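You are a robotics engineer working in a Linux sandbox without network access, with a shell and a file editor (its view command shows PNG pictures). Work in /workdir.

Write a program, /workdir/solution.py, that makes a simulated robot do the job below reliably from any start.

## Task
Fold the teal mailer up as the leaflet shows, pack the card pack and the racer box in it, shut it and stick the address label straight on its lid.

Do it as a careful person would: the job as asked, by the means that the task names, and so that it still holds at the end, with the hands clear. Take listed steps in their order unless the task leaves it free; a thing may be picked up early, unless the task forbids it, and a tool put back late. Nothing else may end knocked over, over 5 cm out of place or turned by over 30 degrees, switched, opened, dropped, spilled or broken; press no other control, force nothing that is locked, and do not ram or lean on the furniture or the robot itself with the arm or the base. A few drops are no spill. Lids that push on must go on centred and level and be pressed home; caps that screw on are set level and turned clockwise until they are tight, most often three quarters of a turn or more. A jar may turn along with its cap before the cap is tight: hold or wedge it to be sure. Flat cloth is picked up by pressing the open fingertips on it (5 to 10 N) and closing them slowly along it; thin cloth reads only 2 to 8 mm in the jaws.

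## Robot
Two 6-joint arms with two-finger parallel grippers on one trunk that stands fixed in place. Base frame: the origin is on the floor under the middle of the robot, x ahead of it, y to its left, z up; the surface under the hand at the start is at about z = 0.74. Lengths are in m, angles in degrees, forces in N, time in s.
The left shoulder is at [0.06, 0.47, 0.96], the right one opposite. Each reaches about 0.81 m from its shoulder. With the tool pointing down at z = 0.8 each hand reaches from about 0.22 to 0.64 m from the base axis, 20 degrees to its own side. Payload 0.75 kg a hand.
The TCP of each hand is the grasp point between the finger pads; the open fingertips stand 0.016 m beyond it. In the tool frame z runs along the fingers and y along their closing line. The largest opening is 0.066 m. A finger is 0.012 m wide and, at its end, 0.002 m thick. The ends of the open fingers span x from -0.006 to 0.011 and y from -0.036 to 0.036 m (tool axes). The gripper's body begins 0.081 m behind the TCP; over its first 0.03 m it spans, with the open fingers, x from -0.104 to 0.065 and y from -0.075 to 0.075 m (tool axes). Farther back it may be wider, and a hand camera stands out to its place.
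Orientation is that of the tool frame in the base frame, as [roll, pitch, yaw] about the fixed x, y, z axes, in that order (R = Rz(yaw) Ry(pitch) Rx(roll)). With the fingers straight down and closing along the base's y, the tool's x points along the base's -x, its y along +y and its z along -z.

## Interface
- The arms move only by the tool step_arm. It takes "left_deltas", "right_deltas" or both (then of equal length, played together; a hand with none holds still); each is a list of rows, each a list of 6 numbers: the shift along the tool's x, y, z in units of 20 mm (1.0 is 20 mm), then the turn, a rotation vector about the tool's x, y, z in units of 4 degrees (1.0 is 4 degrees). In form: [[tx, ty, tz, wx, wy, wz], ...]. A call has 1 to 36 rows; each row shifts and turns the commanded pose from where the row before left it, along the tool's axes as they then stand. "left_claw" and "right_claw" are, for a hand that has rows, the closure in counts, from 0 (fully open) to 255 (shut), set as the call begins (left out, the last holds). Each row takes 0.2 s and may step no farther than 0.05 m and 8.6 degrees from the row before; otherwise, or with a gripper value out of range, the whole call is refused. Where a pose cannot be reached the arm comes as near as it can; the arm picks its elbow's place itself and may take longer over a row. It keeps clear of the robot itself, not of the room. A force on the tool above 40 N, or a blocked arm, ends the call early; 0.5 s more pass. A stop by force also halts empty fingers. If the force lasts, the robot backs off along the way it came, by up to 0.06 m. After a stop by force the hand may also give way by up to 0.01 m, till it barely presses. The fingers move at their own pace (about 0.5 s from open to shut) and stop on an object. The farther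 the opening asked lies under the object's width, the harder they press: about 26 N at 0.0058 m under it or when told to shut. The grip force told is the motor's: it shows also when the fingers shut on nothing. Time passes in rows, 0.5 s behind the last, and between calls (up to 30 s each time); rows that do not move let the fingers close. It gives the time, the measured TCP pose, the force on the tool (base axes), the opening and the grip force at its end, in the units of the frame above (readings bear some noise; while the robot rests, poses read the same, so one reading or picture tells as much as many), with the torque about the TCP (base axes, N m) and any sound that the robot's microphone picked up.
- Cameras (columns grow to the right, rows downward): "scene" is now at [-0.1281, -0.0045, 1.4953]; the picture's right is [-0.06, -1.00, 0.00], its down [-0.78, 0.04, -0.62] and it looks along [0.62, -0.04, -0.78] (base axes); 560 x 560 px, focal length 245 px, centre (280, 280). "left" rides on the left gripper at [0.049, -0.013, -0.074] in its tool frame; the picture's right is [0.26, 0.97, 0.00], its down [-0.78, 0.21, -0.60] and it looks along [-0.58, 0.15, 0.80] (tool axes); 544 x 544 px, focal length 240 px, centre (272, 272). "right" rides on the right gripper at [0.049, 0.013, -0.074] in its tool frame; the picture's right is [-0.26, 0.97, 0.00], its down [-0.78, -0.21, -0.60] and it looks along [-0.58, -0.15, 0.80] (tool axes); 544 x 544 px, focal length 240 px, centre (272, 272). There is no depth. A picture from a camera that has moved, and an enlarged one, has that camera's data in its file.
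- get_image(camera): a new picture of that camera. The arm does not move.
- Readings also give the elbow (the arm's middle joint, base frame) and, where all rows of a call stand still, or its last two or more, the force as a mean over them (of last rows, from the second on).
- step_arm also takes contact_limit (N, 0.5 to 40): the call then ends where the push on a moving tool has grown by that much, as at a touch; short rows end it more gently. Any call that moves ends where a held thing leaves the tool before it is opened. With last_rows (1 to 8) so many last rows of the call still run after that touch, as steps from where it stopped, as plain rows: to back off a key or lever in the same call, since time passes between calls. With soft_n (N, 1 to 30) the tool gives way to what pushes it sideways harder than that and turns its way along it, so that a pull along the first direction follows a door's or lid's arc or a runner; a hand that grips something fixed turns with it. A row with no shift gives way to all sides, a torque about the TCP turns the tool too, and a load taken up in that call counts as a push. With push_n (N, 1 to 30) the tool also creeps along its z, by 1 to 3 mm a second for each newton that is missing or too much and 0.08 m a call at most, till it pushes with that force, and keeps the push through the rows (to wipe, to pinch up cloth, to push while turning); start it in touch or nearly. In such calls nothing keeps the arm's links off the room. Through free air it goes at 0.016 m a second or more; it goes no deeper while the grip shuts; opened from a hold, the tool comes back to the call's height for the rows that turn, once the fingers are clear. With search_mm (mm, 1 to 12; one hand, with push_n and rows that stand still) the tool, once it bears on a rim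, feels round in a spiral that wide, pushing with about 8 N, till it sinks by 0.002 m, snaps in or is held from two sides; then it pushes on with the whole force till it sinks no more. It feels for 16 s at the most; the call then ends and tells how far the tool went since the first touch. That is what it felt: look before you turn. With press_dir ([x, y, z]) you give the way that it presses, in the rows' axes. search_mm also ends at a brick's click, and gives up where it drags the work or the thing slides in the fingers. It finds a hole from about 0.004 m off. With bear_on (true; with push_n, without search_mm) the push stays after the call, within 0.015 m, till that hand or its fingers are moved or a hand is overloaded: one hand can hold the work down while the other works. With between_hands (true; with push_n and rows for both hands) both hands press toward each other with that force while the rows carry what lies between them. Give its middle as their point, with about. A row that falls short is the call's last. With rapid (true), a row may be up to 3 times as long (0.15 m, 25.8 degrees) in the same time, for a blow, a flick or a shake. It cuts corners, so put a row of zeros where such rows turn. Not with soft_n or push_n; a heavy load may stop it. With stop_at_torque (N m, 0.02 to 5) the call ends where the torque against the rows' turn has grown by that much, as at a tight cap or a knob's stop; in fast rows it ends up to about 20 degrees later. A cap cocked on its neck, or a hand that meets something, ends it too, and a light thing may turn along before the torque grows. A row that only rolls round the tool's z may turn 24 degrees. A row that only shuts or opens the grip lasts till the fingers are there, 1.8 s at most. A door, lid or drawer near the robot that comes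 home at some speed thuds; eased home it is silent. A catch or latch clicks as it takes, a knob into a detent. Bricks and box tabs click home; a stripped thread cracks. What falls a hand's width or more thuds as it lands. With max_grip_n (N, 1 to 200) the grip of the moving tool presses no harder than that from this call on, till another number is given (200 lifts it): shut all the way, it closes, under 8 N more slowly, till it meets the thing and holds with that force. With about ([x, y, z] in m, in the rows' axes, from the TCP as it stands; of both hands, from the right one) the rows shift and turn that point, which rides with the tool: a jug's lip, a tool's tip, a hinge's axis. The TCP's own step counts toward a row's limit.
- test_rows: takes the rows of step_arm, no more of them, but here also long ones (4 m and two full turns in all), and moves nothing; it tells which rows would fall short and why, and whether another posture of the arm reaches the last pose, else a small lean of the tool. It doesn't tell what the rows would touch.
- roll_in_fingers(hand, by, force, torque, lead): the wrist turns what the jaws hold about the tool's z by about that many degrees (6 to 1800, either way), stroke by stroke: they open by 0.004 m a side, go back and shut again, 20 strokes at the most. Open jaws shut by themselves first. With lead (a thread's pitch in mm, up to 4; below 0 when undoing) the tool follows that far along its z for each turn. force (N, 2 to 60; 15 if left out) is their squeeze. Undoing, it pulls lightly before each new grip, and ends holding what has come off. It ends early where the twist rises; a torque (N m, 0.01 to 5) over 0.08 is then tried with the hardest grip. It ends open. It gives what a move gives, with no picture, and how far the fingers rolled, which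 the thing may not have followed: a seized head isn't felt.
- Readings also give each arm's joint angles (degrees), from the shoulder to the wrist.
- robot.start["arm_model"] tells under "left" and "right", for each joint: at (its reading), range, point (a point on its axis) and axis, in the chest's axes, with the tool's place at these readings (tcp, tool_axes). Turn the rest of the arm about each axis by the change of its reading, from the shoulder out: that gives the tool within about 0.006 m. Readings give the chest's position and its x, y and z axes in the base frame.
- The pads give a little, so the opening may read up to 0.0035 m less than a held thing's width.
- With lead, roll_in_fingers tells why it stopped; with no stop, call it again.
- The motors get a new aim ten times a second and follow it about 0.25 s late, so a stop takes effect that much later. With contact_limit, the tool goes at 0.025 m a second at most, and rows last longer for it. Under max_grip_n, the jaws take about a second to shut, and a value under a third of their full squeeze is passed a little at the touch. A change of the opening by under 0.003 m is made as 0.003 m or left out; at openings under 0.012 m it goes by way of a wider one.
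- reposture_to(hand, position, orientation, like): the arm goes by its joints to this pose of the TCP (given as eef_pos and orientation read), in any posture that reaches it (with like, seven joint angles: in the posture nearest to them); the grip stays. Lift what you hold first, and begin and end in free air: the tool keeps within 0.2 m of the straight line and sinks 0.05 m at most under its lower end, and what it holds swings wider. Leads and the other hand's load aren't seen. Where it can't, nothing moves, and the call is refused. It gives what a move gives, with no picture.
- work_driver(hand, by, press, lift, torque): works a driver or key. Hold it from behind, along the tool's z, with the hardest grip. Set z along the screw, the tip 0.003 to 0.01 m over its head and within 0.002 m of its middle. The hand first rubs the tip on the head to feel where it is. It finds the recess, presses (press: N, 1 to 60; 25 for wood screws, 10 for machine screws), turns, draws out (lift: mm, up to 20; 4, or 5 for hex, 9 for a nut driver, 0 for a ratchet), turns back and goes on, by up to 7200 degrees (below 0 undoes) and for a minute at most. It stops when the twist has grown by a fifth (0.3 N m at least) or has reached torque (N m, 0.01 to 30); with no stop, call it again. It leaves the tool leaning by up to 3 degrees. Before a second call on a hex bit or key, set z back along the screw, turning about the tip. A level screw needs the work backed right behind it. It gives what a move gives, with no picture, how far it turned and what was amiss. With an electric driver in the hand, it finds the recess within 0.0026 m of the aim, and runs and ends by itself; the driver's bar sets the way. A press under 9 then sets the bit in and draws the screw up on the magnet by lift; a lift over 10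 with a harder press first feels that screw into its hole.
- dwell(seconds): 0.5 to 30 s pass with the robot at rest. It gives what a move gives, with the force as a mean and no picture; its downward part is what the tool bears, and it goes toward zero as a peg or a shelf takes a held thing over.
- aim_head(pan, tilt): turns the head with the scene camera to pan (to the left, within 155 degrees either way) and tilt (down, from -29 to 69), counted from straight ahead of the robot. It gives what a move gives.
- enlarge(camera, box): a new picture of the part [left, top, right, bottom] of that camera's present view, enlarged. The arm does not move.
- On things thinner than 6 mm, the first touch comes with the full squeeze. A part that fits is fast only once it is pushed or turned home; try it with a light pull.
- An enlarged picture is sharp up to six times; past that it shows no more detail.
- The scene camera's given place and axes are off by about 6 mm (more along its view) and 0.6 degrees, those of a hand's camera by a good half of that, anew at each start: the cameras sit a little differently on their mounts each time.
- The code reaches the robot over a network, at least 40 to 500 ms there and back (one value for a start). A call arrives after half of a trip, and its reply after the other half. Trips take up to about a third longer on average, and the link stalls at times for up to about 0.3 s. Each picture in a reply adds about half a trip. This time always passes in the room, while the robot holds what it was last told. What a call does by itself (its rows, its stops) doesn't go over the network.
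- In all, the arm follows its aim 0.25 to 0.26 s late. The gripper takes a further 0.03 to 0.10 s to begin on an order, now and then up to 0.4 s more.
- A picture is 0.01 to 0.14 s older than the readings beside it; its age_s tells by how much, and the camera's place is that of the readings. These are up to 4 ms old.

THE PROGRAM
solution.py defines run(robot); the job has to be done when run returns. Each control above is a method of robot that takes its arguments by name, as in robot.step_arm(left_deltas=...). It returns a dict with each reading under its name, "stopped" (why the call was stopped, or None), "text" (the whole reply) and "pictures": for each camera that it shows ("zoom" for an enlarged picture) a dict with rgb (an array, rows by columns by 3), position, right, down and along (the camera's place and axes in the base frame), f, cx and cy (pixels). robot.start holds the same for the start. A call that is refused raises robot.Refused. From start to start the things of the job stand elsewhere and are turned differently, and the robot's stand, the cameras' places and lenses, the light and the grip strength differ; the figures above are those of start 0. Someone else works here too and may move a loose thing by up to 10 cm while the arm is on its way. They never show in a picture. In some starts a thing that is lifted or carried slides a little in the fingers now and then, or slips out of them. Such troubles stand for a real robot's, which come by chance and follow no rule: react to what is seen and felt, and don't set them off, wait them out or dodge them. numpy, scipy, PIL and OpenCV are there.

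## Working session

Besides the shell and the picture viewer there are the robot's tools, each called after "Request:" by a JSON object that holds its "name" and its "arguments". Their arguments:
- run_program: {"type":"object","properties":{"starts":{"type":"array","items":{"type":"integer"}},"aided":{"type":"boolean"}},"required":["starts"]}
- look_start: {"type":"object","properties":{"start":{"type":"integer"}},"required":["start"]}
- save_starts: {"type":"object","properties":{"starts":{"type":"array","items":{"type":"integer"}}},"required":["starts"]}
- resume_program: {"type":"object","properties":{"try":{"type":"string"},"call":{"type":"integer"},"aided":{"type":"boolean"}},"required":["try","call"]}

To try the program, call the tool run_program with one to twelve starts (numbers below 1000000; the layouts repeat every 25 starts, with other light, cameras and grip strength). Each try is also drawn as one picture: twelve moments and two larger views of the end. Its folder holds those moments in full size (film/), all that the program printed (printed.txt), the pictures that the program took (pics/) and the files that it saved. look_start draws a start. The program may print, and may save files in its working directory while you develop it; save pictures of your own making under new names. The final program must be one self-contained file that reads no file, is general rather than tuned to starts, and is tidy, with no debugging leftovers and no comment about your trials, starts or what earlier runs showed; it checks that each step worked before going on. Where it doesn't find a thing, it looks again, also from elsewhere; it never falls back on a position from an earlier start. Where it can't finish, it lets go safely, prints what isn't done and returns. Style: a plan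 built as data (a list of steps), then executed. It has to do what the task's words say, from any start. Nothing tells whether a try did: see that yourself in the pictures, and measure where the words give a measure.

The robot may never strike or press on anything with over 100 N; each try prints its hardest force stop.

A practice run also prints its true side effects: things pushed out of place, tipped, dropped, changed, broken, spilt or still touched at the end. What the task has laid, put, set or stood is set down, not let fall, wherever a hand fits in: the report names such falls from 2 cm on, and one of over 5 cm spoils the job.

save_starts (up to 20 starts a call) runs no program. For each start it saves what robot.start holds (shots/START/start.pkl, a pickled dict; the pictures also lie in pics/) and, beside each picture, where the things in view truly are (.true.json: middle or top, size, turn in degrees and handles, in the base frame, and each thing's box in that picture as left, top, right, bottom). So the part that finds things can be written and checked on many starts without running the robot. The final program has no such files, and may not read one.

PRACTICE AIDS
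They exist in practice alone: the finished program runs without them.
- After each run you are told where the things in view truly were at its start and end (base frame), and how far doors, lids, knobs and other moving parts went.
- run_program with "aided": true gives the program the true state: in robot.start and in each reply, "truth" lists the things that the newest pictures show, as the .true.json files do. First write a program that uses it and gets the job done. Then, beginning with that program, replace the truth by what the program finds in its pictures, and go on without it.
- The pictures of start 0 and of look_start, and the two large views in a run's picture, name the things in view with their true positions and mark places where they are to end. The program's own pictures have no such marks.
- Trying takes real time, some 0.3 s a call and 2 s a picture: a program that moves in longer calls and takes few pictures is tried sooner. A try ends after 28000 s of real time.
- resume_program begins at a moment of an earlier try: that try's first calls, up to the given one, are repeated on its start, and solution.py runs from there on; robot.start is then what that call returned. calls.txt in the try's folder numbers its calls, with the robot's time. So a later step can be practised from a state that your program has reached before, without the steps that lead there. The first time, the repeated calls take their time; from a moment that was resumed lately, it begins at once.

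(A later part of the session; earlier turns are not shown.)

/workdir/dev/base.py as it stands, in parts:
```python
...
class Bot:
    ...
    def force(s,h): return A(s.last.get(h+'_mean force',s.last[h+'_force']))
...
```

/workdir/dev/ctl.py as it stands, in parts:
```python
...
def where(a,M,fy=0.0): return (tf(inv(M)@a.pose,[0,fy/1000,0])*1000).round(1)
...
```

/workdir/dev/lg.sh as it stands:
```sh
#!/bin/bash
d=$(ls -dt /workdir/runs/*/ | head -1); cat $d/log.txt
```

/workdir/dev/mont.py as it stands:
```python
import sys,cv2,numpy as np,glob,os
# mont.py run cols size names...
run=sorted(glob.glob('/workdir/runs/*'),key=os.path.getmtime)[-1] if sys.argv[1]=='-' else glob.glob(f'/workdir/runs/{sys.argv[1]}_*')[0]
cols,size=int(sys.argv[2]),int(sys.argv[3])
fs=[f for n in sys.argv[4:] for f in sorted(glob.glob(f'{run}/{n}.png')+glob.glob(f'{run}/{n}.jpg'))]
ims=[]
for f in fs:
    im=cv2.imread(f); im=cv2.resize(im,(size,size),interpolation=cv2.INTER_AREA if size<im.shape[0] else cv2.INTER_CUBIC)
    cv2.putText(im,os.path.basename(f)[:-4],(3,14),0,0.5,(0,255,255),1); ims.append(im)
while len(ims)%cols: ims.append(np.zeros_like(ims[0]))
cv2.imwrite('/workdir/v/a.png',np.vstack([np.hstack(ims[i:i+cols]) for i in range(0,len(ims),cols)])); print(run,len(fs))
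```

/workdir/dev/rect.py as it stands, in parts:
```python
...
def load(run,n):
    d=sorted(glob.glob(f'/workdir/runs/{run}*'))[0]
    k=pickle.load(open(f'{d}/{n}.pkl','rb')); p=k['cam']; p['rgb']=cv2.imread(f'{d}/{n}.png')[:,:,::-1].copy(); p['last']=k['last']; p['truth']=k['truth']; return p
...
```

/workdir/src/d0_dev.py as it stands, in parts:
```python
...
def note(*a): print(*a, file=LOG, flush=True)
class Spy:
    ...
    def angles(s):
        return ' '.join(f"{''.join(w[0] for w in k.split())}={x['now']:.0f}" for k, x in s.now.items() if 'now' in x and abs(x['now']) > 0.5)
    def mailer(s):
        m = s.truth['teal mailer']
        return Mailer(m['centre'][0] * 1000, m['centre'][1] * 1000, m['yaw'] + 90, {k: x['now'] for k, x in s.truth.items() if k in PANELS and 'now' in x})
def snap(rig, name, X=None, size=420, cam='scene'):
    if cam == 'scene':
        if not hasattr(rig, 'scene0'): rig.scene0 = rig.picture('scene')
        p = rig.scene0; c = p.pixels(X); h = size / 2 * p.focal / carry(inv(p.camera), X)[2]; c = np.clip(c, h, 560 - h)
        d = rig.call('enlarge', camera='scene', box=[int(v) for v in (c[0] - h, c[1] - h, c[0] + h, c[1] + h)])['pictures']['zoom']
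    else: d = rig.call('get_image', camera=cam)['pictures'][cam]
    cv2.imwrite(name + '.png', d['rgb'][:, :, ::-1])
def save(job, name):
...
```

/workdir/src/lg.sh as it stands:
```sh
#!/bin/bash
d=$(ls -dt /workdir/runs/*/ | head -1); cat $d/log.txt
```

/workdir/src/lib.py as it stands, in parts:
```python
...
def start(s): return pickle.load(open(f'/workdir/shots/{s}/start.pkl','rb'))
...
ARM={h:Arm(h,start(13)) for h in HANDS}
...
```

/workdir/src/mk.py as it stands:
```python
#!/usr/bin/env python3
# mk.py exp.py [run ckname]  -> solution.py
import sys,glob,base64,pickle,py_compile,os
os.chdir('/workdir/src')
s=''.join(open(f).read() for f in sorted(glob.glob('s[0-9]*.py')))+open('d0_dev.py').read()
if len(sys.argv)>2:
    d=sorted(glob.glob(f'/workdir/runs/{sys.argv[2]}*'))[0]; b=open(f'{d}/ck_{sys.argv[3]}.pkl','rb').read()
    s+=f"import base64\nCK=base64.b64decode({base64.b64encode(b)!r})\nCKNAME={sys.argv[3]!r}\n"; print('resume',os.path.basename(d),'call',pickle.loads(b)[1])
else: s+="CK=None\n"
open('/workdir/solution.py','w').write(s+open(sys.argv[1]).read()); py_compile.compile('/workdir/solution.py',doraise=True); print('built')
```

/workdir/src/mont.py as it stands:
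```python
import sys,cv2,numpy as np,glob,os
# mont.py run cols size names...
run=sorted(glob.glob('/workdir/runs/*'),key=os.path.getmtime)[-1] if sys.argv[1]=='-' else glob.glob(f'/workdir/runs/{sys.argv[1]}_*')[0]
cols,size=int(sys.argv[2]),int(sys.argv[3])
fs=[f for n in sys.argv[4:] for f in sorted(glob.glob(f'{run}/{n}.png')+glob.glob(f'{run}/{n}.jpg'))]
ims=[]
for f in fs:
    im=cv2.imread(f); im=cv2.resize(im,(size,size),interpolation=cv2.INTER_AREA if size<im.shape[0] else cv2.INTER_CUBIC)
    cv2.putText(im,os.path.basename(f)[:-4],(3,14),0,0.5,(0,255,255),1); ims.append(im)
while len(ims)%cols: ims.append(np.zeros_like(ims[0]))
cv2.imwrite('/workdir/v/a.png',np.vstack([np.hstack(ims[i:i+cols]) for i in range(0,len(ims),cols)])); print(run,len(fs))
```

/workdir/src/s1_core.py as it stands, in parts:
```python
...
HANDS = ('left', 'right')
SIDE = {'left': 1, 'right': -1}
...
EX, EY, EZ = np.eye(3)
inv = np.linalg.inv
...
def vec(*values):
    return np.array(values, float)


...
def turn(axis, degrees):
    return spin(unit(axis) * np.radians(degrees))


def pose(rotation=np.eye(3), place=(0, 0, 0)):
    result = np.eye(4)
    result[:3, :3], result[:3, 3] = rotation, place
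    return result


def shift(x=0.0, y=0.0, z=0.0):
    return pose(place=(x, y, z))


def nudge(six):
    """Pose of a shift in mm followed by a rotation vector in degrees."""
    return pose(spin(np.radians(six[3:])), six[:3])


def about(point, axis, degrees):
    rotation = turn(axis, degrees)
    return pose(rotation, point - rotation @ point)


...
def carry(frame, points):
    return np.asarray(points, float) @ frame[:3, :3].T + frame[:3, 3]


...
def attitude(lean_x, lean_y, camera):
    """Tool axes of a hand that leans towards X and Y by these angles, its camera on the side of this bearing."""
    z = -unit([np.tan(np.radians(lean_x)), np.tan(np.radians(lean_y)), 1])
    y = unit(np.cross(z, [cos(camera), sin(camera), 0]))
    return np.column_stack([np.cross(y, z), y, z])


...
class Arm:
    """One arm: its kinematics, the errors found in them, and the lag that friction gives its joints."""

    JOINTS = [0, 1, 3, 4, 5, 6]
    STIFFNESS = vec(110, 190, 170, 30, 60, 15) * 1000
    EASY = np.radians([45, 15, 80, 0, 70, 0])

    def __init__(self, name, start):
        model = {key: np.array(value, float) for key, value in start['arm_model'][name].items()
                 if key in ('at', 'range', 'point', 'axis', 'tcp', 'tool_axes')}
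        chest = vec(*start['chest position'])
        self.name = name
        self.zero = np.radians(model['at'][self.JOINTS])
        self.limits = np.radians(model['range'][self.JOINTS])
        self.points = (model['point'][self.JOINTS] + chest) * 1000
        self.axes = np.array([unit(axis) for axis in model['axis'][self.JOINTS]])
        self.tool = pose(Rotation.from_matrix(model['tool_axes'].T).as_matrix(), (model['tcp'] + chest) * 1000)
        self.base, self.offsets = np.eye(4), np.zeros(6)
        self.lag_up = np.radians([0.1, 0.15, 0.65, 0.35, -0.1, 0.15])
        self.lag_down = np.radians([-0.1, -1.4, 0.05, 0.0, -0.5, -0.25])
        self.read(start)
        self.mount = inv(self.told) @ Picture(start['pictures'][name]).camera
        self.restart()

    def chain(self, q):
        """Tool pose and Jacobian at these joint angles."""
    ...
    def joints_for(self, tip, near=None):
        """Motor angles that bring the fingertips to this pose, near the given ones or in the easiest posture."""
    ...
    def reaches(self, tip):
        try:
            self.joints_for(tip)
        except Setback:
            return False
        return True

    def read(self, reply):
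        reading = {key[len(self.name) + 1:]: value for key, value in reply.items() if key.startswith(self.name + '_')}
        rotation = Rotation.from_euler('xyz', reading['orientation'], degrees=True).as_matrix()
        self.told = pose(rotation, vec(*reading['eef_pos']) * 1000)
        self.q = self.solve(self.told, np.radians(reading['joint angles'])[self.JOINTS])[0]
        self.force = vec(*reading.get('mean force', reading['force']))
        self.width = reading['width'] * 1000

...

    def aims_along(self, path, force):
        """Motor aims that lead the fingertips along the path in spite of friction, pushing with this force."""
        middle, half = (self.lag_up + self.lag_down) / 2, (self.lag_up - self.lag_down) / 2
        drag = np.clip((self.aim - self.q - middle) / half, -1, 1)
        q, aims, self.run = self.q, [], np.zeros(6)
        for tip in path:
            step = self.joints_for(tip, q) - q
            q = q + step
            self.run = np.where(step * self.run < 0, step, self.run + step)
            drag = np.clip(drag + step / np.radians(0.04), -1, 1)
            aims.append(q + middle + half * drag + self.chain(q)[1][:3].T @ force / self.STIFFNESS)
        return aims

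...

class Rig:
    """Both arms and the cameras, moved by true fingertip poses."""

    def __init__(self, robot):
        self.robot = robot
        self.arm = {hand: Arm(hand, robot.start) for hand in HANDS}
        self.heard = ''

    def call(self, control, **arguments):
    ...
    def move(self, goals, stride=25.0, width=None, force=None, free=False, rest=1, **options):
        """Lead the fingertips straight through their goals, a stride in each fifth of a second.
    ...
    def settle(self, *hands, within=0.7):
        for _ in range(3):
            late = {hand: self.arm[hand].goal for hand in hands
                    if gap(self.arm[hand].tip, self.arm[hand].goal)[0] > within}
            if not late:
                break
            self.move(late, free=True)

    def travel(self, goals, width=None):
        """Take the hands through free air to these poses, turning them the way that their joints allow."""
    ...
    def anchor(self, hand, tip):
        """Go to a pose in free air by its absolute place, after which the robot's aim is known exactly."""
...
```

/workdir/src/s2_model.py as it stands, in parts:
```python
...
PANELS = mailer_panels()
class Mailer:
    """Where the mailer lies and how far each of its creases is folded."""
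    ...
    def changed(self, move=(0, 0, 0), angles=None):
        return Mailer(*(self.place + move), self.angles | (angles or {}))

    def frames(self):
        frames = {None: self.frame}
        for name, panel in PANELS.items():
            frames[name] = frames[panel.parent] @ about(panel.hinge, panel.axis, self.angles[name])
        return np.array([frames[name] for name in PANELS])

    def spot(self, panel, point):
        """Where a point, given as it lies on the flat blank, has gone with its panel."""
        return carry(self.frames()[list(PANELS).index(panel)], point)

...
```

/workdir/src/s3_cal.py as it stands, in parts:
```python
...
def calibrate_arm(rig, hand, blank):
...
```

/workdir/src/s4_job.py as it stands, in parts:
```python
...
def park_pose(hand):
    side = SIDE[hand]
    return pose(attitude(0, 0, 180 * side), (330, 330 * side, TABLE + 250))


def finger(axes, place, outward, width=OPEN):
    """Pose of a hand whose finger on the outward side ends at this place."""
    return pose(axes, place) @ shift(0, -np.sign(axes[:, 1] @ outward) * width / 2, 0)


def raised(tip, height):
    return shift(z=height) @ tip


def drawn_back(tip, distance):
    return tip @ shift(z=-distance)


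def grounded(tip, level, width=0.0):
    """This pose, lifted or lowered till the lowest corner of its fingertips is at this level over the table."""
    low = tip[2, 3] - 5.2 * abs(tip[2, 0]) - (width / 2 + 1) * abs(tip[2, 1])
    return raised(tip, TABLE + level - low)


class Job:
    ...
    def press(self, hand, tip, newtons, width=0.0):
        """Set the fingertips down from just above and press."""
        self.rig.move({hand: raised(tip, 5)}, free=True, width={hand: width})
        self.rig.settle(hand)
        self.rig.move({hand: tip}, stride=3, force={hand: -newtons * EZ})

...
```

Request:
{"name": "run_program", "arguments": {"starts": [13], "aided": true}}

```text
start 13: the program ran to its end; ended at 133 s after 63 calls; force stops 0; side effects: none; picture: runs/023_start13/film.png
truly, at the start (base frame, m): teal mailer middle [0.348, 0.0, 0.741], turned -90.0 degrees; card pack middle [0.345, 0.323, 0.758], turned -6.0 degrees; teal mailer inside top [0.352, 0.0, 0.743], turned -90.0 degrees; racer box middle [0.365, 0.452, 0.76], turned -13.0 degrees; address label middle [0.278, -0.348, 0.815], turned -99.0 degrees; teal mailer right outer wall middle [0.347, -0.126, 0.741], turned to -0.0 degrees (shut 90.0, open 0.0); teal mailer left inner wall middle [0.348, 0.197, 0.741], turned to 0.0 degrees (shut 90.0, open 0.0); teal mailer right wall top middle [0.347, -0.162, 0.741], turned to 0.0 degrees (shut 90.0, open 0.0); teal mailer right front ear middle [0.26, -0.115, 0.741], turned to -0.0 degrees (shut 90.0, open 0.0); teal mailer left wall top middle [0.348, 0.162, 0.741], turned to 0.0 degrees (shut 90.0, open 0.0); teal mailer right back ear middle [0.435, -0.115, 0.741], turned to 0.0 degrees (shut 90.0, open 0.0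); teal mailer right inner wall middle [0.347, -0.197, 0.741], turned to 0.0 degrees (shut 90.0, open 0.0); teal mailer left outer wall middle [0.348, 0.126, 0.741], turned to -0.0 degrees (shut 90.0, open 0.0); teal mailer front wall middle [0.259, 0.0, 0.741], turned to 0.0 degrees (shut 90.0, open 0.0); teal mailer back wall middle [0.437, 0.0, 0.741], turned to -0.0 degrees (shut 90.0, open 0.0); teal mailer left back ear middle [0.436, 0.115, 0.741], turned to 0.0 degrees (shut 90.0, open 0.0)
truly, at the end (base frame, m): teal mailer middle [0.31, -0.006, 0.742], turned -90.0 degrees; card pack middle [0.345, 0.323, 0.758], turned -6.0 degrees; teal mailer inside top [0.314, -0.006, 0.743], turned -90.0 degrees; racer box middle [0.365, 0.452, 0.76], turned -13.0 degrees; address label middle [0.278, -0.348, 0.815], turned -99.0 degrees; teal mailer back wall middle [0.399, -0.006, 0.742], turned to -0.0 degrees (shut 90.0, open 0.0); teal mailer front wall middle [0.221, -0.007, 0.742], turned to 0.0 degrees (shut 90.0, open 0.0); teal mailer left outer wall middle [0.309, 0.12, 0.742], turned to -0.0 degrees (shut 90.0, open 0.0); teal mailer left back ear middle [0.397, 0.109, 0.742], turned to 0.0 degrees (shut 90.0, open 0.0); teal mailer right outer wall middle [0.311, -0.132, 0.742], turned to -0.0 degrees (shut 90.0, open 0.0); teal mailer left front ear middle [0.222, 0.108, 0.742], turned to 0.0 degrees (shut 90.0, open 0.0); teal mailer right back ear middle [0.398, -0.121, 0.742], turned to 0.0 degrees (shut 90.0, open 0.0); teal mailer left wall top middle [0.309, 0.155, 0.742], turned to 0.0 degrees (shut 90.0, open 0.0); teal mailer right front ear middle [0.223, -0.122, 0.742], turned to 0.0 degrees (shut 90.0, open 0.0); teal mailer lid middle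 [0.487, -0.005, 0.742], turned to -0.0 degrees (shut 90.0, open 0.0); teal mailer right wall top middle [0.311, -0.168, 0.742], turned to 0.0 degrees (shut 90.0, open 0.0)
truly, parts that move: teal mailer right outer wall turns from 90 (shut) to 0 (open) degrees: -0 at the start, -0 to -0 on the way, -0 at the end; teal mailer left inner wall turns from 90 (shut) to 0 (open) degrees: 0 at the start, 0 to 0 on the way, 0 at the end; teal mailer right wall top turns from 90 (shut) to 0 (open) degrees: 0 at the start, 0 to 0 on the way, 0 at the end; teal mailer right front ear turns from 90 (shut) to 0 (open) degrees: -0 at the start, -0 to -0 on the way, 0 at the end; teal mailer left wall top turns from 90 (shut) to 0 (open) degrees: 0 at the start, 0 to 0 on the way, 0 at the end; teal mailer right back ear turns from 90 (shut) to 0 (open) degrees: 0 at the start, 0 to 0 on the way, 0 at the end; teal mailer right inner wall turns from 90 (shut) to 0 (open) degrees: 0 at the start, 0 to 0 on the way, 0 at the end; teal mailer left outer wall turns from 90 (shut) to 0 (open) degrees: -0 at the start, -0 to -0 on the way, -0 at the end
```

```bash
cd /workdir/src; ./lg.sh | grep -v '^view'
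```

```text
left [0.7 0.5 0.4 0.7 0.4 1.  0.2 0.3 0.3 0.6 0.3] [-0.26  0.28  0.27  0.58 -0.58 -0.38] [ 1.5 -3.7  0.9] [ 0.1  0.   0.1 -0.5 -0.   0.1 -0.1 -0.1]
left base [ 5.11 -4.32  1.42] [-0.23 -0.37  0.15] 35.15219688415527 50.4
left [-0.22 -0.44  5.6 ] [ 0.17 -0.15 -0.09  0.11  0.21  0.03] [-0.23 -1.48 -1.22  0.01  0.02 -0.07]
right [0.6 0.3 1.  0.5 1.  0.9 0.4 0.3 0.3 0.6 0.4] [-0.59  0.02 -0.47  3.26 -0.46  0.19] [-2.5  2.2  3.8] [ 0.  -0.4  0.   0.2 -0.4 -0.1 -0.2 -0.1]
right base [-3.59  0.11  1.54] [ 0.26  0.16 -0.23] 74.06848335266113 102.7
right [-0.5  -1.09  4.21] [ 0.1  -0.29  0.18  0.29  0.18  0.1 ] [-0.38 -1.64 -0.96 -0.18 -0.48 -0.1 ]
== checkpoint cal call 49 t 107.8
40 39.9
20 20.1
10 9.9
5 4.6
0 0.0
66 66.10000000000001
[310.  -6.   0.] [ 0.6  0.6 -7.1]
== checkpoint drag call 63 t 132.6
```

```bash
cd /workdir/src; cat > x2.py <<'E'
def run(robot):
    job=Job(Spy(robot)); rig=job.rig; R=rig.robot; rg=np.random.default_rng(1); D={h:[] for h in HANDS}
    for h in HANDS: rig.anchor(h,park_pose(h))
    def rec():
        for h in HANDS: a=rig.arm[h]; D[h].append((a.q.copy(),a.aim.copy(),a.run.copy(),a.force.copy()))
    for i in range(30):
        g={}
        for h in HANDS:
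            s=SIDE[h]
            while True:
                g[h]=pose(attitude(rg.uniform(-30,20),s*rg.uniform(0,50),s*rg.uniform(60,200)),(rg.uniform(320,480),s*rg.uniform(110,220),rg.uniform(880,950)))
                if all(rig.arm[h].reaches(shift(*d)@g[h]) for d in ((25,-25*s,0),(-25,0,-25),(0,0,0))): break
        rig.travel(g); rec()
        for k in range(3):
            rig.move({h:shift(*rg.uniform(-15,15,3))@g[h]@nudge(np.r_[0,0,0,rg.uniform(-3,3,3)]) for h in HANDS},free=True,stride=10); rec()
    pickle.dump((D,robot.start['arm_model']),open('lag.pkl','wb'))
E
python3 mk.py x2.py
```

```text
built
```

Request:
{"name": "run_program", "arguments": {"starts": [13,2], "aided": true}}

```text
start 13: the program ran to its end; ended at 262 s after 122 calls; force stops 0; side effects: none; picture: runs/024_start13/film.png
truly, at the start (base frame, m): teal mailer middle [0.348, 0.0, 0.741], turned -90.0 degrees; card pack middle [0.345, 0.323, 0.758], turned -6.0 degrees; teal mailer inside top [0.352, 0.0, 0.743], turned -90.0 degrees; racer box middle [0.365, 0.452, 0.76], turned -13.0 degrees; address label middle [0.278, -0.348, 0.815], turned -99.0 degrees; teal mailer right outer wall middle [0.347, -0.126, 0.741], turned to -0.0 degrees (shut 90.0, open 0.0); teal mailer left inner wall middle [0.348, 0.197, 0.741], turned to 0.0 degrees (shut 90.0, open 0.0); teal mailer right wall top middle [0.347, -0.162, 0.741], turned to 0.0 degrees (shut 90.0, open 0.0); teal mailer right front ear middle [0.26, -0.115, 0.741], turned to -0.0 degrees (shut 90.0, open 0.0); teal mailer left wall top middle [0.348, 0.162, 0.741], turned to 0.0 degrees (shut 90.0, open 0.0); teal mailer right back ear middle [0.435, -0.115, 0.741], turned to 0.0 degrees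 (shut 90.0, open 0.0); teal mailer right inner wall middle [0.347, -0.197, 0.741], turned to 0.0 degrees (shut 90.0, open 0.0); teal mailer left outer wall middle [0.348, 0.126, 0.741], turned to -0.0 degrees (shut 90.0, open 0.0); teal mailer front wall middle [0.259, 0.0, 0.741], turned to 0.0 degrees (shut 90.0, open 0.0); teal mailer back wall middle [0.437, 0.0, 0.741], turned to -0.0 degrees (shut 90.0, open 0.0); teal mailer left back ear middle [0.436, 0.115, 0.741], turned to 0.0 degrees (shut 90.0, open 0.0)
truly, at the end (base frame, m): teal mailer middle [0.348, 0.0, 0.741], turned -90.0 degrees; card pack middle [0.345, 0.323, 0.758], turned -6.0 degrees; teal mailer inside top [0.352, 0.0, 0.743], turned -90.0 degrees; racer box middle [0.365, 0.452, 0.76], turned -13.0 degrees; address label middle [0.278, -0.348, 0.815], turned -99.0 degrees; teal mailer left back ear middle [0.436, 0.115, 0.741], turned to 0.0 degrees (shut 90.0, open 0.0); teal mailer left outer wall middle [0.348, 0.126, 0.741], turned to -0.0 degrees (shut 90.0, open 0.0); teal mailer left wall top middle [0.348, 0.162, 0.741], turned to 0.0 degrees (shut 90.0, open 0.0); teal mailer right back ear middle [0.435, -0.115, 0.741], turned to 0.0 degrees (shut 90.0, open 0.0); teal mailer right inner wall middle [0.347, -0.197, 0.741], turned to 0.0 degrees (shut 90.0, open 0.0); teal mailer left inner wall middle [0.348, 0.197, 0.741], turned to 0.0 degrees (shut 90.0, open 0.0); teal mailer right wall top middle [0.347, -0.162, 0.741], turned to 0.0 degrees (shut 90.0, open 0.0); teal mailer right lid wing middle [0.524, -0.107, 0.741], turned to 0.0 degrees (shut 90.0, open 0.0); teal mailer left lid wing middle [0.525, 0.106, 0.741], turned to 0.0 degrees (shut 90.0, open 0.0);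 teal mailer right outer wall middle [0.347, -0.126, 0.741], turned to -0.0 degrees (shut 90.0, open 0.0); teal mailer back wall middle [0.437, 0.0, 0.741], turned to -0.0 degrees (shut 90.0, open 0.0)
truly, parts that move: teal mailer right outer wall turns from 90 (shut) to 0 (open) degrees: -0 at the start, -0 to -0 on the way, -0 at the end; teal mailer left inner wall turns from 90 (shut) to 0 (open) degrees: 0 at the start, 0 to 0 on the way, 0 at the end; teal mailer right wall top turns from 90 (shut) to 0 (open) degrees: 0 at the start, 0 to 0 on the way, 0 at the end; teal mailer right front ear turns from 90 (shut) to 0 (open) degrees: -0 at the start, -0 to -0 on the way, -0 at the end; teal mailer left wall top turns from 90 (shut) to 0 (open) degrees: 0 at the start, 0 to 0 on the way, 0 at the end; teal mailer right back ear turns from 90 (shut) to 0 (open) degrees: 0 at the start, 0 to 0 on the way, 0 at the end; teal mailer right inner wall turns from 90 (shut) to 0 (open) degrees: 0 at the start, 0 to 0 on the way, 0 at the end; teal mailer left outer wall turns from 90 (shut) to 0 (open) degrees: -0 at the start, -0 to -0 on the way, -0 at the end

start 2: the program ran to its end; ended at 251 s after 122 calls; force stops 0; side effects: none; picture: runs/024_start2/film.png
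truly, at the start (base frame, m): teal mailer middle [0.329, 0.009, 0.741], turned -93.0 degrees; card pack middle [0.295, 0.363, 0.758], turned -115.0 degrees; teal mailer inside top [0.333, 0.009, 0.743], turned -93.0 degrees; racer box middle [0.41, 0.303, 0.76], turned -122.0 degrees; address label middle [0.252, -0.374, 0.815], turned -86.0 degrees; teal mailer left inner wall middle [0.338, 0.206, 0.741], turned to 0.0 degrees (shut 90.0, open 0.0); teal mailer left wall top middle [0.336, 0.171, 0.741], turned to 0.0 degrees (shut 90.0, open 0.0); teal mailer left outer wall middle [0.334, 0.135, 0.741], turned to -0.0 degrees (shut 90.0, open 0.0); teal mailer left back ear middle [0.421, 0.12, 0.741], turned to 0.0 degrees (shut 90.0, open 0.0); order board middle [0.357, 0.331, 0.744], turned -118.0 degrees; teal mailer left front ear middle [0.246, 0.128, 0.741], turned to -0.0 degrees (shut 90.0, open 0.0); teal mailer left lid wing middle [0.51, 0.107, 0.741], turned to 0.0 degrees (shut 90.0, open 0.0); teal mailer right outer wall middle [0.323, -0.117, 0.741], turned to -0.0 degrees (shut 90.0, open 0.0); teal mailer right wall top middle [0.321, -0.153, 0.741], turned to 0.0 degrees (shut 90.0, open 0.0); teal mailer right inner wall middle [0.32, -0.188, 0.741], turned to 0.0 degrees (shut 90.0, open 0.0); teal mailer back wall middle [0.418, 0.005, 0.741], turned to -0.0 degrees (shut 90.0, open 0.0)
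truly, at the end (base frame, m): teal mailer middle [0.329, 0.009, 0.741], turned -93.0 degrees; card pack middle [0.295, 0.363, 0.758], turned -115.0 degrees; teal mailer inside top [0.333, 0.009, 0.743], turned -93.0 degrees; racer box middle [0.41, 0.303, 0.76], turned -122.0 degrees; address label middle [0.252, -0.374, 0.815], turned -86.0 degrees; teal mailer left back ear middle [0.421, 0.12, 0.741], turned to 0.0 degrees (shut 90.0, open 0.0); teal mailer left outer wall middle [0.334, 0.135, 0.741], turned to -0.0 degrees (shut 90.0, open 0.0); teal mailer left wall top middle [0.336, 0.171, 0.741], turned to 0.0 degrees (shut 90.0, open 0.0); teal mailer right back ear middle [0.411, -0.11, 0.741], turned to 0.0 degrees (shut 90.0, open 0.0); teal mailer left inner wall middle [0.338, 0.206, 0.741], turned to 0.0 degrees (shut 90.0, open 0.0); teal mailer right lid wing middle [0.5, -0.105, 0.741], turned to 0.0 degrees (shut 90.0, open 0.0); teal mailer left lid wing middle [0.51, 0.107, 0.741], turned to 0.0 degrees (shut 90.0, open 0.0); teal mailer right inner wall middle [0.32, -0.188, 0.741], turned to 0.0 degrees (shut 90.0, open 0.0); teal mailer back wall middle [0.418, 0.005, 0.741], turned to -0.0 degrees (shut 90.0, open 0.0); teal mailer right wall top middle [0.321, -0.153, 0.741], turned to 0.0 degrees (shut 90.0, open 0.0); teal mailer right outer wall middle [0.323, -0.117, 0.741], turned to -0.0 degrees (shut 90.0, open 0.0)
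truly, parts that move: teal mailer left inner wall turns from 90 (shut) to 0 (open) degrees: 0 at the start, 0 to 0 on the way, 0 at the end; teal mailer left wall top turns from 90 (shut) to 0 (open) degrees: 0 at the start, 0 to 0 on the way, 0 at the end; teal mailer left outer wall turns from 90 (shut) to 0 (open) degrees: -0 at the start, -0 to -0 on the way, -0 at the end; teal mailer left back ear turns from 90 (shut) to 0 (open) degrees: 0 at the start, 0 to 0 on the way, 0 at the end; teal mailer left front ear turns from 90 (shut) to 0 (open) degrees: -0 at the start, -0 to -0 on the way, -0 at the end; teal mailer left lid wing turns from 90 (shut) to 0 (open) degrees: 0 at the start, 0 to 0 on the way, 0 at the end; teal mailer right outer wall turns from 90 (shut) to 0 (open) degrees: -0 at the start, -0 to -0 on the way, -0 at the end; teal mailer right wall top turns from 90 (shut) to 0 (open) degrees: 0 at the start, 0 to 0 on the way, 0 at the end
```

```bash
cd /workdir/src; cat > o3.py <<'E'
from lib import *
def grav(a,q):
    fr=np.eye(4); pt=[];ax=[]
    for x,p,an in zip(a.axes,a.points,q-a.zero):
        pt.append(carry(fr,p)); ax.append(fr[:3,:3]@x); fr=fr@about(p,x,np.degrees(an))
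    tool=fr@a.tool; pt=np.array(pt); ax=np.array(ax)
    P=[pt[2],pt[4],carry(tool,(0,0,-120)),carry(tool,(-60,0,-120))]; up=[2,4,6,6]
    G=np.array([np.cross(ax,p-pt)[:,2]*(np.arange(6)<u) for p,u in zip(P,up)]).T/1000
    G[:,3]-=G[:,2]; return G
for s in (13,2):
  D,_=pickle.load(open(f'../runs/024_start{s}/lag.pkl','rb'))
  for h in HANDS:
    a=ARM[h]; q,aim,run,f=[np.array(x) for x in zip(*D[h])]; lag=np.degrees(aim-q); sg=np.sign(run); G=np.array([grav(a,x) for x in q]); ok=np.abs(np.degrees(run))>0.6
    print(s,h)
    for j in range(6):
        o=[]
        for X in (np.c_[np.ones(len(q)),sg[:,j]],np.c_[np.ones(len(q)),sg[:,j],G[:,j,2],sg[:,j]*abs(G[:,j,2])],np.c_[np.ones(len(q)),sg[:,j],G[:,j,2],sg[:,j]*abs(G[:,j,2]),G[:,j,0],G[:,j,1],G[:,j,3]]):
            k=ok[:,j]; c=np.linalg.lstsq(X[k],lag[k,j],rcond=1e-6)[0]; r=lag[:,j]-X@c; o+=[c,round(r[k].std(),3)]
        print(' ',j,o[0],o[1],'|',o[2],o[3],'|',o[5], 'small',round(r[~k].std(),2),'long',r[::4][k[::4]].std().round(2))
E
python3 o3.py
```

```text
13 left
  0 [-0.04  0.15] 0.124 | [-0.04  0.15  0.    0.  ] 0.124 | 0.124 small 0.08 long 0.1
  1 [-0.93  0.7 ] 0.2 | [0.64 0.07 3.78 1.58] 0.096 | 0.091 small 0.23 long 0.08
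  2 [-0.27  0.43] 0.214 | [-1.7   0.77 -4.91 -1.17] 0.2 | 0.187 small 0.29 long 0.17
  3 [0.05 0.19] 0.293 | [-0.1   0.2   8.4  -1.49] 0.254 | 0.253 small 0.24 long 0.21
  4 [-0.21  0.24] 0.188 | [-0.17  0.24  2.79 -0.55] 0.182 | 0.181 small 0.3 long 0.19
  5 [0.06 0.2 ] 0.314 | [    0.08     0.23  -749.34 -1518.23] 0.313 | 0.289 small 0.26 long 0.23
13 right
  0 [0.09 0.17] 0.085 | [0.09 0.17 0.   0.  ] 0.085 | 0.085 small 0.12 long 0.07
  1 [-0.96  0.69] 0.187 | [ 0.03 -0.09  2.41  1.92] 0.109 | 0.093 small 0.1 long 0.09
  2 [-0.47  0.49] 0.176 | [ 0.14 -0.07  2.1   1.94] 0.169 | 0.158 small 0.27 long 0.15
  3 [0.06 0.19] 0.303 | [-0.06  0.08  5.89  2.83] 0.268 | 0.249 small 0.21 long 0.2
  4 [0.05 0.25] 0.202 | [ 0.06  0.25  1.07 -0.14] 0.201 | 0.201 small 0.19 long 0.23
  5 [0.07 0.17] 0.339 | [     0.11      0.28  -9612.34 -11509.09] 0.311 | 0.308 small 0.19 long 0.28
2 left
  0 [0.03 0.16] 0.121 | [0.03 0.16 0.   0.  ] 0.121 | 0.121 small 0.1 long 0.09
  1 [-0.9   0.65] 0.248 | [ 0.92 -0.07  4.35  1.78] 0.144 | 0.142 small 0.22 long 0.15
  2 [-0.28  0.38] 0.226 | [-1.43  0.12 -3.95  0.88] 0.218 | 0.214 small 0.2 long 0.25
  3 [0.19 0.17] 0.378 | [-0.01  0.14 11.78  0.29] 0.317 | 0.313 small 0.33 long 0.29
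  4 [-0.23  0.2 ] 0.246 | [-0.14  0.13  6.54  2.73] 0.211 | 0.208 small 0.25 long 0.25
  5 [-0.03  0.15] 0.394 | [    0.06     0.2  -3431.98 -2085.23] 0.39 | 0.381 small 0.32 long 0.38
2 right
  0 [0.04 0.19] 0.11 | [0.04 0.19 0.   0.  ] 0.11 | 0.11 small 0.16 long 0.11
  1 [-0.94  0.66] 0.2 | [ 0.21 -0.03  2.8   1.74] 0.127 | 0.126 small 0.16 long 0.13
  2 [-0.42  0.42] 0.214 | [-0.46 -0.07 -0.14  1.69] 0.212 | 0.209 small 0.23 long 0.2
  3 [0.12 0.22] 0.272 | [0.03 0.15 4.59 1.79] 0.25 | 0.248 small 0.18 long 0.22
  4 [0.   0.16] 0.227 | [0.05 0.11 4.11 2.47] 0.211 | 0.211 small 0.12 long 0.23
  5 [-0.04  0.21] 0.292 | [   -0.02     0.16 -4763.14  3894.8 ] 0.285 | 0.282 small 0.13 long 0.31
```

```bash
cd /workdir/src; cat >> o3.py <<'E'
print('----')
for s in (13,):
  D,_=pickle.load(open(f'../runs/024_start{s}/lag.pkl','rb'))
  for h in HANDS:
    a=ARM[h]; q,aim,run,f=[np.array(x) for x in zip(*D[h])]; lag=np.degrees(aim-q); sg=np.sign(run); G=np.array([grav(a,x) for x in q]); ok=np.abs(np.degrees(run))>0.6
    R=[]
    for j in range(6):
        X=np.c_[np.ones(len(q)),sg[:,j],G[:,j,2],sg[:,j]*abs(G[:,j,2])]; k=ok[:,j]; c=np.linalg.lstsq(X[k],lag[k,j],rcond=1e-4)[0]; R.append(lag[:,j]-X@c)
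    R=np.array(R).T; g=R.reshape(-1,4,6); print(h,'within',np.sqrt(g.var(1,ddof=1).mean(0)),'between',g.mean(1).std(0))
    E=np.array([a.chain(x)[1]@np.radians(r) for x,r in zip(q,R)]); E[:,3:]*=57.3; g=E.reshape(-1,4,6); print('cart within',np.sqrt(g.var(1,ddof=1).mean(0)),'between',g.mean(1).std(0))
    if h=='left': print(np.c_[R[:16],np.degrees(run[:16])])
E
python3 o3.py | sed -n '/----/,$p'
```

```text
----
left within [0.08 0.12 0.17 0.23 0.17 0.26] between [0.09 0.08 0.16 0.15 0.13 0.22]
cart within [0.5  0.52 0.94 0.15 0.16 0.13] between [0.42 0.64 0.55 0.07 0.09 0.11]
[[   0.07    0.03   -0.1    -0.01    0.19    0.01    2.06   31.36  -13.47   58.17  -27.99 -145.49]
 [   0.08    0.06   -0.03    0.12    0.15   -0.29   -1.5    -0.62    2.12    4.34    0.95   -4.94]
 [   0.1    -0.09    0.04    0.     -0.14    0.06   -0.53    1.3    -4.89   -1.23    1.08   -1.35]
 [   0.22   -0.12    0.19   -0.18   -0.39    0.11    3.39   -5.11    7.02    0.32   -6.54    1.42]
 [   0.15   -0.01   -0.04    0.41   -0.16   -0.51    8.1    -8.39    4.44  -13.94  -16.14  105.34]
 [  -0.07   -0.02   -0.18    0.42    0.15   -0.68    1.29    0.97   -2.43   -0.82    2.46    3.16]
 [  -0.05    0.04   -0.2     0.37    0.21   -0.44   -1.02    0.93   -2.51   -8.26   -0.2     2.92]
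 [   0.18    0.17   -0.28   -0.21    0.05    0.03    1.25   -0.39    0.08    0.79   -1.72    4.13]
 [   0.03   -0.04   -0.15   -0.02    0.25    0.32   -2.02   -5.43   12.7    -6.65   -5.87  -56.5 ]
 [   0.08    0.05   -0.17   -0.01    0.19   -0.26    0.59    2.72   -1.09    2.14   -4.44   -3.34]
 [   0.21   -0.02   -0.24   -0.6     0.06    0.75   -1.95   -4.      1.57   -2.23    4.96    2.92]
 [   0.23    0.01   -0.32   -0.42    0.17    0.78   -1.24    2.5    -4.72   -1.35    4.91   -2.45]
 [   0.06   -0.     -0.03   -0.1     0.03   -0.03   -4.51   10.32   -7.95   16.96   16.69  -15.64]
 [   0.01    0.11   -0.08    0.06    0.26   -0.13    0.08    0.67    1.25    2.46    0.7    -5.69]
 [   0.11    0.1    -0.33   -0.37    0.26    0.45   -1.08   -4.03    1.99   -3.74   -0.51    6.51]
 [  -0.01   -0.01    0.05    0.17    0.18   -0.02   -0.97    6.65   -4.9     6.84    2.58   -5.7 ]]
right within [0.09 0.09 0.16 0.23 0.19 0.28] between [0.05 0.07 0.12 0.17 0.11 0.23]
cart within [0.6  0.56 0.72 0.13 0.15 0.14] between [0.37 0.38 0.73 0.07 0.1  0.09]
```

```bash
cd /workdir/src; python3 - <<'E'
s=open('s1_core.py').read()
a=s.index("        self.lag_up = np.radians([0.1"); b=s.index("        self.read(start)")
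s=s[:a]+"        self.extra_sag, self.extra_play = np.zeros(6), np.zeros(6)\n"+s[b:]
a=s.index("    def aims_along("); b=s.index("class Rig:")
s=s[:a]+'''    def lag(self, q):
        """By how much the joints hang under their aims, and by how much more friction holds them back."""
        frame, jacobian = self.chain(q)
        lever = (jacobian[2] - 120 * np.cross(jacobian[3:].T, frame[:3, 2])[:, 2]) / 1000
        return (np.radians(self.SAG * lever) + self.extra_sag,
                np.radians(self.PLAY + 1.6 * np.abs(lever)) + self.extra_play)

    def aims_along(self, path, force):
        """Motor aims that lead the fingertips along the path in spite of friction, pushing with this force."""
        sag, play = self.lag(self.q)
        drag = np.clip((self.aim - self.q - sag) / play, -1, 1)
        q, aims, self.run = self.q, [], np.zeros(6)
        for tip in path:
            step = self.joints_for(tip, q) - q
            q = q + step
            self.run = np.where(step * self.run < 0, step, self.run + step)
            drag = np.clip(drag + step / np.radians(0.04), -1, 1)
            sag, play = self.lag(q)
            aims.append(q + sag + play * drag + self.chain(q)[1][:3].T @ force / self.STIFFNESS)
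        return aims

    def learn_lag(self):
        """After a move through free air, note by how much each joint has stayed behind its aim."""
        sag, play = self.lag(self.q)
        way = np.sign(self.run) * (np.abs(self.run) > np.radians(0.08))
        surprise = np.clip(self.aim - self.q - sag - play * way, -0.01, 0.01) * np.abs(way)
        self.extra_sag += 0.4 * surprise
        self.extra_play = np.clip(self.extra_play + 0.06 * surprise * way, -0.001, 0.004)


'''+s[b:]
s=s.replace("    EASY = np","    SAG = vec(0, 2.35, 1.3, 6, 3, 0)              # degrees for each metre that the hand's weight hangs out\n    PLAY = vec(0.17, 0.01, -0.03, 0.15, 0.17, 0.19)\n    EASY = np")
open('s1_core.py','w').write(s)
E
cat > o3.py <<'E'
from lib import *
for s in (13,2):
  D,_=pickle.load(open(f'../runs/024_start{s}/lag.pkl','rb'))
  for h in HANDS:
    a=Arm(h,start(s)); E=[]
    for q,aim,run,f in D[h]:
        a.q,a.aim,a.run=q,aim,run; sag,play=a.lag(q); E.append(a.chain(q)[1][:3]@((aim-q-sag-play*np.sign(run))*(abs(run)>0.005))); a.learn_lag()
    E=np.array(E); print(s,h,E[4::4].std(0),np.delete(E,np.s_[::4],0)[3:].std(0),np.degrees(a.extra_play))
E
python3 o3.py
cat > x1.py <<'E'
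def run(robot):
    job=Job(Spy(robot)); rig=job.rig; R=rig.robot
    for h in HANDS: rig.anchor(h,park_pose(h))
    m=R.mailer()
    for h in HANDS:
        calibrate_arm(rig,h,m)
        rig.travel({h:park_pose(h)}); note(h,(rig.arm[h].tip-park_pose(h))[:3,3])
    job.mailer=m; save(job,'cal')
    for x in (290,330,290):
        job.drag(Mailer(x,0,0)); note(R.mailer().place,rig.arm['right'].force); job.mailer=R.mailer()
    rig.travel({'right':park_pose('right')}); save(job,'drag')
    back_wall(job)
E
cat > xb.py <<'E'
def rel(job,h,panel,outward):
    R=job.rig.robot; a=job.rig.arm[h]; m=R.mailer(); t=a.tip; t=t@shift(0,np.sign(t[:3,1]@outward)*a.width/2,0)
    return f"{R.angles()} at {(m.place).round()} tip {carry(inv(m.frames()[list(PANELS).index(panel)]),t[:3,3]).round(1)} F {a.force.round()} w {a.width:.1f}"
def back_wall(job):
    rig=job.rig; R=rig.robot; m=job.mailer; F=m.frame
    def K(th,P,t,psi,w): return finger(F[:3,:3]@turn(EY,t)@attitude(0,-psi,-90),m.changed(angles={'back wall':th}).spot('back wall',P),F[:3,0],w)
    say=lambda n: (note(n,rel(job,'right','back wall',EX)),snap(rig,n,carry(F,(40,0,50))))
    hold=F@pose(attitude(0,30,90),(-15,-35,3)); hold=grounded(hold,3)
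    a=K(0,(122.5,-104,4),6,42,66)
    rig.travel({'left':raised(hold,40),'right':raised(a,40)},{'left':0,'right':66})
    job.press('left',hold,18); note(rig.arm['left'].force)
    rig.move({'right':raised(a,8)},free=True); rig.settle('right')
    rig.move({'right':a},stride=4); say('a0')
    rig.move({'right':K(0,(112,-104,4),6,42,66)},stride=4); say('a1')
    rig.move({'right':[K(5,(109,-104,3),6,42,66),K(20,(109,-104,1),6,45,66),K(40,(102,-104,0),8,52,66)]},stride=10); say('a2')
    rig.move({'right':K(55,(96,-100,0),12,55,50)},stride=10,width={'right':50}); say('a3')
    rig.move({'right':K(75,(96,-96,0),15,55,3)},stride=15,width={'right':0},rest=3); say('a4')
    rig.move({'left':drawn_back(raised(hold,5),90)}); rig.travel({'left':park_pose('left')}); say('a5')
    save(job,'pinch')
    rig.move({'right':[K(th,(96,-96,0),90-th,55,3) for th in range(80,125,5)]},stride=10); say('a6')
    rig.move({'right':K(125,(100,-92,0),-30,55,20)},width={'right':20}); say('a7')
    rig.move({'right':[K(135,(104,-88,0),-33,55,20),K(145,(104,-88,0),-35,55,20)]},stride=5,rest=3); say('a8')
    rig.move({'right':[K(th,(104,-88,0),t,55,20) for th,t in ((125,-28),(105,-15),(85,0))]},stride=8); say('a9')
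    rig.move({'right':drawn_back(rig.arm['right'].goal,100)}); rig.travel({'right':park_pose('right')}); say('b0')
    job.mailer=R.mailer(); save(job,'back')
E
cat xb.py x1.py > /tmp/x.py; python3 mk.py /tmp/x.py
```

```text
13 left [0.54 0.47 0.68] [0.58 0.66 0.66] [-0.03  0.01 -0.03 -0.    0.02  0.03]
13 right [0.59 0.59 0.77] [0.52 0.6  0.63] [-0.    0.08  0.11 -0.02  0.02  0.05]
2 left [0.65 0.77 0.88] [0.65 0.76 0.77] [-0.   -0.04 -0.05  0.01  0.05 -0.  ]
2 right [1.04 0.73 0.95] [0.68 0.64 0.91] [ 0.02 -0.02 -0.05 -0.01 -0.02 -0.  ]
built
```

Request:
{"name": "run_program", "arguments": {"starts": [13], "aided": true}}

```text
start 13: the program crashed; ended at 183 s after 97 calls; force stops 0; side effects: none; picture: runs/025_start13/film.png
truly, at the start (base frame, m): teal mailer middle [0.348, 0.0, 0.741], turned -90.0 degrees; card pack middle [0.345, 0.323, 0.758], turned -6.0 degrees; teal mailer inside top [0.352, 0.0, 0.743], turned -90.0 degrees; racer box middle [0.365, 0.452, 0.76], turned -13.0 degrees; address label middle [0.278, -0.348, 0.815], turned -99.0 degrees; teal mailer right outer wall middle [0.347, -0.126, 0.741], turned to -0.0 degrees (shut 90.0, open 0.0); teal mailer left inner wall middle [0.348, 0.197, 0.741], turned to 0.0 degrees (shut 90.0, open 0.0); teal mailer right wall top middle [0.347, -0.162, 0.741], turned to 0.0 degrees (shut 90.0, open 0.0); teal mailer right front ear middle [0.26, -0.115, 0.741], turned to -0.0 degrees (shut 90.0, open 0.0); teal mailer left wall top middle [0.348, 0.162, 0.741], turned to 0.0 degrees (shut 90.0, open 0.0); teal mailer right back ear middle [0.435, -0.115, 0.741], turned to 0.0 degrees (shut 90.0, open 0.0); teal mailer right inner wall middle [0.347, -0.197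, 0.741], turned to 0.0 degrees (shut 90.0, open 0.0); teal mailer left outer wall middle [0.348, 0.126, 0.741], turned to -0.0 degrees (shut 90.0, open 0.0); teal mailer front wall middle [0.259, 0.0, 0.741], turned to 0.0 degrees (shut 90.0, open 0.0); teal mailer back wall middle [0.437, 0.0, 0.741], turned to -0.0 degrees (shut 90.0, open 0.0); teal mailer left back ear middle [0.436, 0.115, 0.741], turned to 0.0 degrees (shut 90.0, open 0.0)
truly, at the end (base frame, m): teal mailer middle [0.316, 0.005, 0.742], turned -91.0 degrees; card pack middle [0.345, 0.323, 0.758], turned -6.0 degrees; teal mailer inside top [0.32, 0.005, 0.743], turned -91.0 degrees; racer box middle [0.365, 0.452, 0.76], turned -13.0 degrees; address label middle [0.278, -0.348, 0.815], turned -99.0 degrees; teal mailer right back ear middle [0.402, -0.111, 0.742], turned to 0.0 degrees (shut 90.0, open 0.0); teal mailer right outer wall middle [0.314, -0.121, 0.742], turned to 0.0 degrees (shut 90.0, open 0.0); teal mailer right wall top middle [0.314, -0.157, 0.742], turned to -0.0 degrees (shut 90.0, open 0.0); teal mailer right lid wing middle [0.491, -0.103, 0.742], turned to 0.0 degrees (shut 90.0, open 0.0); teal mailer back wall middle [0.405, 0.004, 0.742], turned to -0.0 degrees (shut 90.0, open 0.0); teal mailer right inner wall middle [0.313, -0.192, 0.742], turned to 0.0 degrees (shut 90.0, open 0.0); teal mailer lid middle [0.493, 0.003, 0.742], turned to 0.0 degrees (shut 90.0, open 0.0); teal mailer right front ear middle [0.227, -0.109, 0.742], turned to 0.0 degrees (shut 90.0, open 0.0); teal mailer front wall middle [0.227, 0.006, 0.742], turned to 0.0 degrees (shut 90.0, open 0.0); teal mailer tuck flap middle [0.576, 0.001, 0.742], turned to 0.0 degrees (shut 90.0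, open 0.0); teal mailer left back ear middle [0.405, 0.119, 0.742], turned to 0.0 degrees (shut 90.0, open 0.0)
truly, parts that move: teal mailer right outer wall turns from 90 (shut) to 0 (open) degrees: -0 at the start, -0 to 0.1 on the way, 0 at the end; teal mailer left inner wall turns from 90 (shut) to 0 (open) degrees: 0 at the start, 0 to 0 on the way, -0 at the end; teal mailer right wall top turns from 90 (shut) to 0 (open) degrees: 0 at the start, 0 to 0 on the way, -0 at the end; teal mailer right front ear turns from 90 (shut) to 0 (open) degrees: -0 at the start, -0 to -0 on the way, 0 at the end; teal mailer left wall top turns from 90 (shut) to 0 (open) degrees: 0 at the start, 0 to 0 on the way, 0 at the end; teal mailer right back ear turns from 90 (shut) to 0 (open) degrees: 0 at the start, 0 to 0 on the way, 0 at the end; teal mailer right inner wall turns from 90 (shut) to 0 (open) degrees: 0 at the start, 0 to 0 on the way, 0 at the end; teal mailer left outer wall turns from 90 (shut) to 0 (open) degrees: -0 at the start, -0 to 0.3 on the way, 0.1 at the end
Traceback (most recent call last):
  File "solution.py", line 798, in run
    back_wall(job)
    ~~~~~~~~~^^^^^
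  File "solution.py", line 781, in back_wall
    rig.move({'right':[K(th,(96,-96,0),90-th,55,3) for th in range(80,125,5)]},stride=10); say('a6')
    ~~~~~~~~^^^^^^^^^^^^^^^^^^^^^^^^^^^^^^^^^^^^^^^^^^^^^^^^^^^^^^^^^^^^^^^^^^^^^^^^^^^^^
  File "solution.py", line 276, in move
    aims = {hand: self.arm[hand].aims_along(way[1:], (force or {}).get(hand, np.zeros(3)))
                  ~~~~~~~~~~~~~~~~~~~~~~~~~^^^^^^^^^^^^^^^^^^^^^^^^^^^^^^^^^^^^^^^^^^^^^^^
  File "solution.py", line 222, in aims_along
    step = self.joints_for(tip, q) - q
           ~~~~~~~~~~~~~~~^^^^^^^^
  File "solution.py", line 185, in joints_for
    raise Setback(f'the {self.name} hand cannot reach {tip[:3, 3].round()}')
<run_path>.Setback: the right hand cannot reach [366. -93. 779.]
```

```bash
cd /workdir/src; ./lg.sh | grep -v '^view'; python3 mont.py - 4 330 'a?' 'b?'
```

```text
left [0.5 0.5 0.5 0.5 0.4 0.6 0.3 0.4 0.4 0.4 0.4] [-0.24  0.27  0.26  0.55 -0.55 -0.21] [ 1.6 -3.7  0.9] [ 0.1 -0.1  0.  -0.2  0.   0.2  0.  -0.2]
left [-0.34 -0.15  0.92]
right [0.7 0.3 0.6 0.4 0.9 0.9 0.7 0.7 0.2 0.7 0.8] [-0.58 -0.06 -0.49  3.23 -0.44  0.21] [-2.5  2.3  3.8] [-0.1 -0.4 -0.1  0.3 -0.4 -0.2 -0.2 -0.1]
right [ 0.67 -0.66  0.21]
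== checkpoint cal call 48 t 107.7
[312.  -7.   0.] [ 1.8  4.8 -5.8]
[321.   2.   1.] [ 1.7  3.5 -6.5]
NOTE 65 left hand out of reach, approached as far as the arm can : row 13 (row 13: the arm would meet the other arm; short by 0.016 m and 0.0 degrees)
[321.   2.   1.] [ 1.1  1.6 -4.6]
== checkpoint drag call 73 t 149.5
[ 1.1 -0.9  3.9]
a0  at [321.   2.   1.] tip [ 122.1 -104.6    5.1] F [-7. -5.  5.] w 66.1
NOTE 86 5.09 times; it has an f, cx and cy of its own : 
a1  at [317.   4.   0.] tip [ 118.8 -104.6    4.7] F [10.  6. -8.] w 66.1
NOTE 88 5.09 times; it has an f, cx and cy of its own : 
a2  at [316.   5.  -1.] tip [ 100.9 -102.6   30. ] F [ 9.  5. -7.] w 66.1
NOTE 90 5.09 times; it has an f, cx and cy of its own : 
a3  at [316.   5.  -1.] tip [  87.4 -100.    33.3] F [-7. -4.  4.] w 50.2
NOTE 92 5.09 times; it has an f, cx and cy of its own : 
a4  at [316.   5.  -1.] tip [ 74.1 -96.6  40. ] F [-7. -3.  4.] w 0.0
NOTE 94 5.09 times; it has an f, cx and cy of its own : 
a5  at [316.   5.  -1.] tip [ 75.1 -96.3  40.1] F [-4. -2.  2.] w 0.0
NOTE 97 5.09 times; it has an f, cx and cy of its own : 
== checkpoint pinch call 97 t 182.3
/workdir/runs/025_start13 6
```

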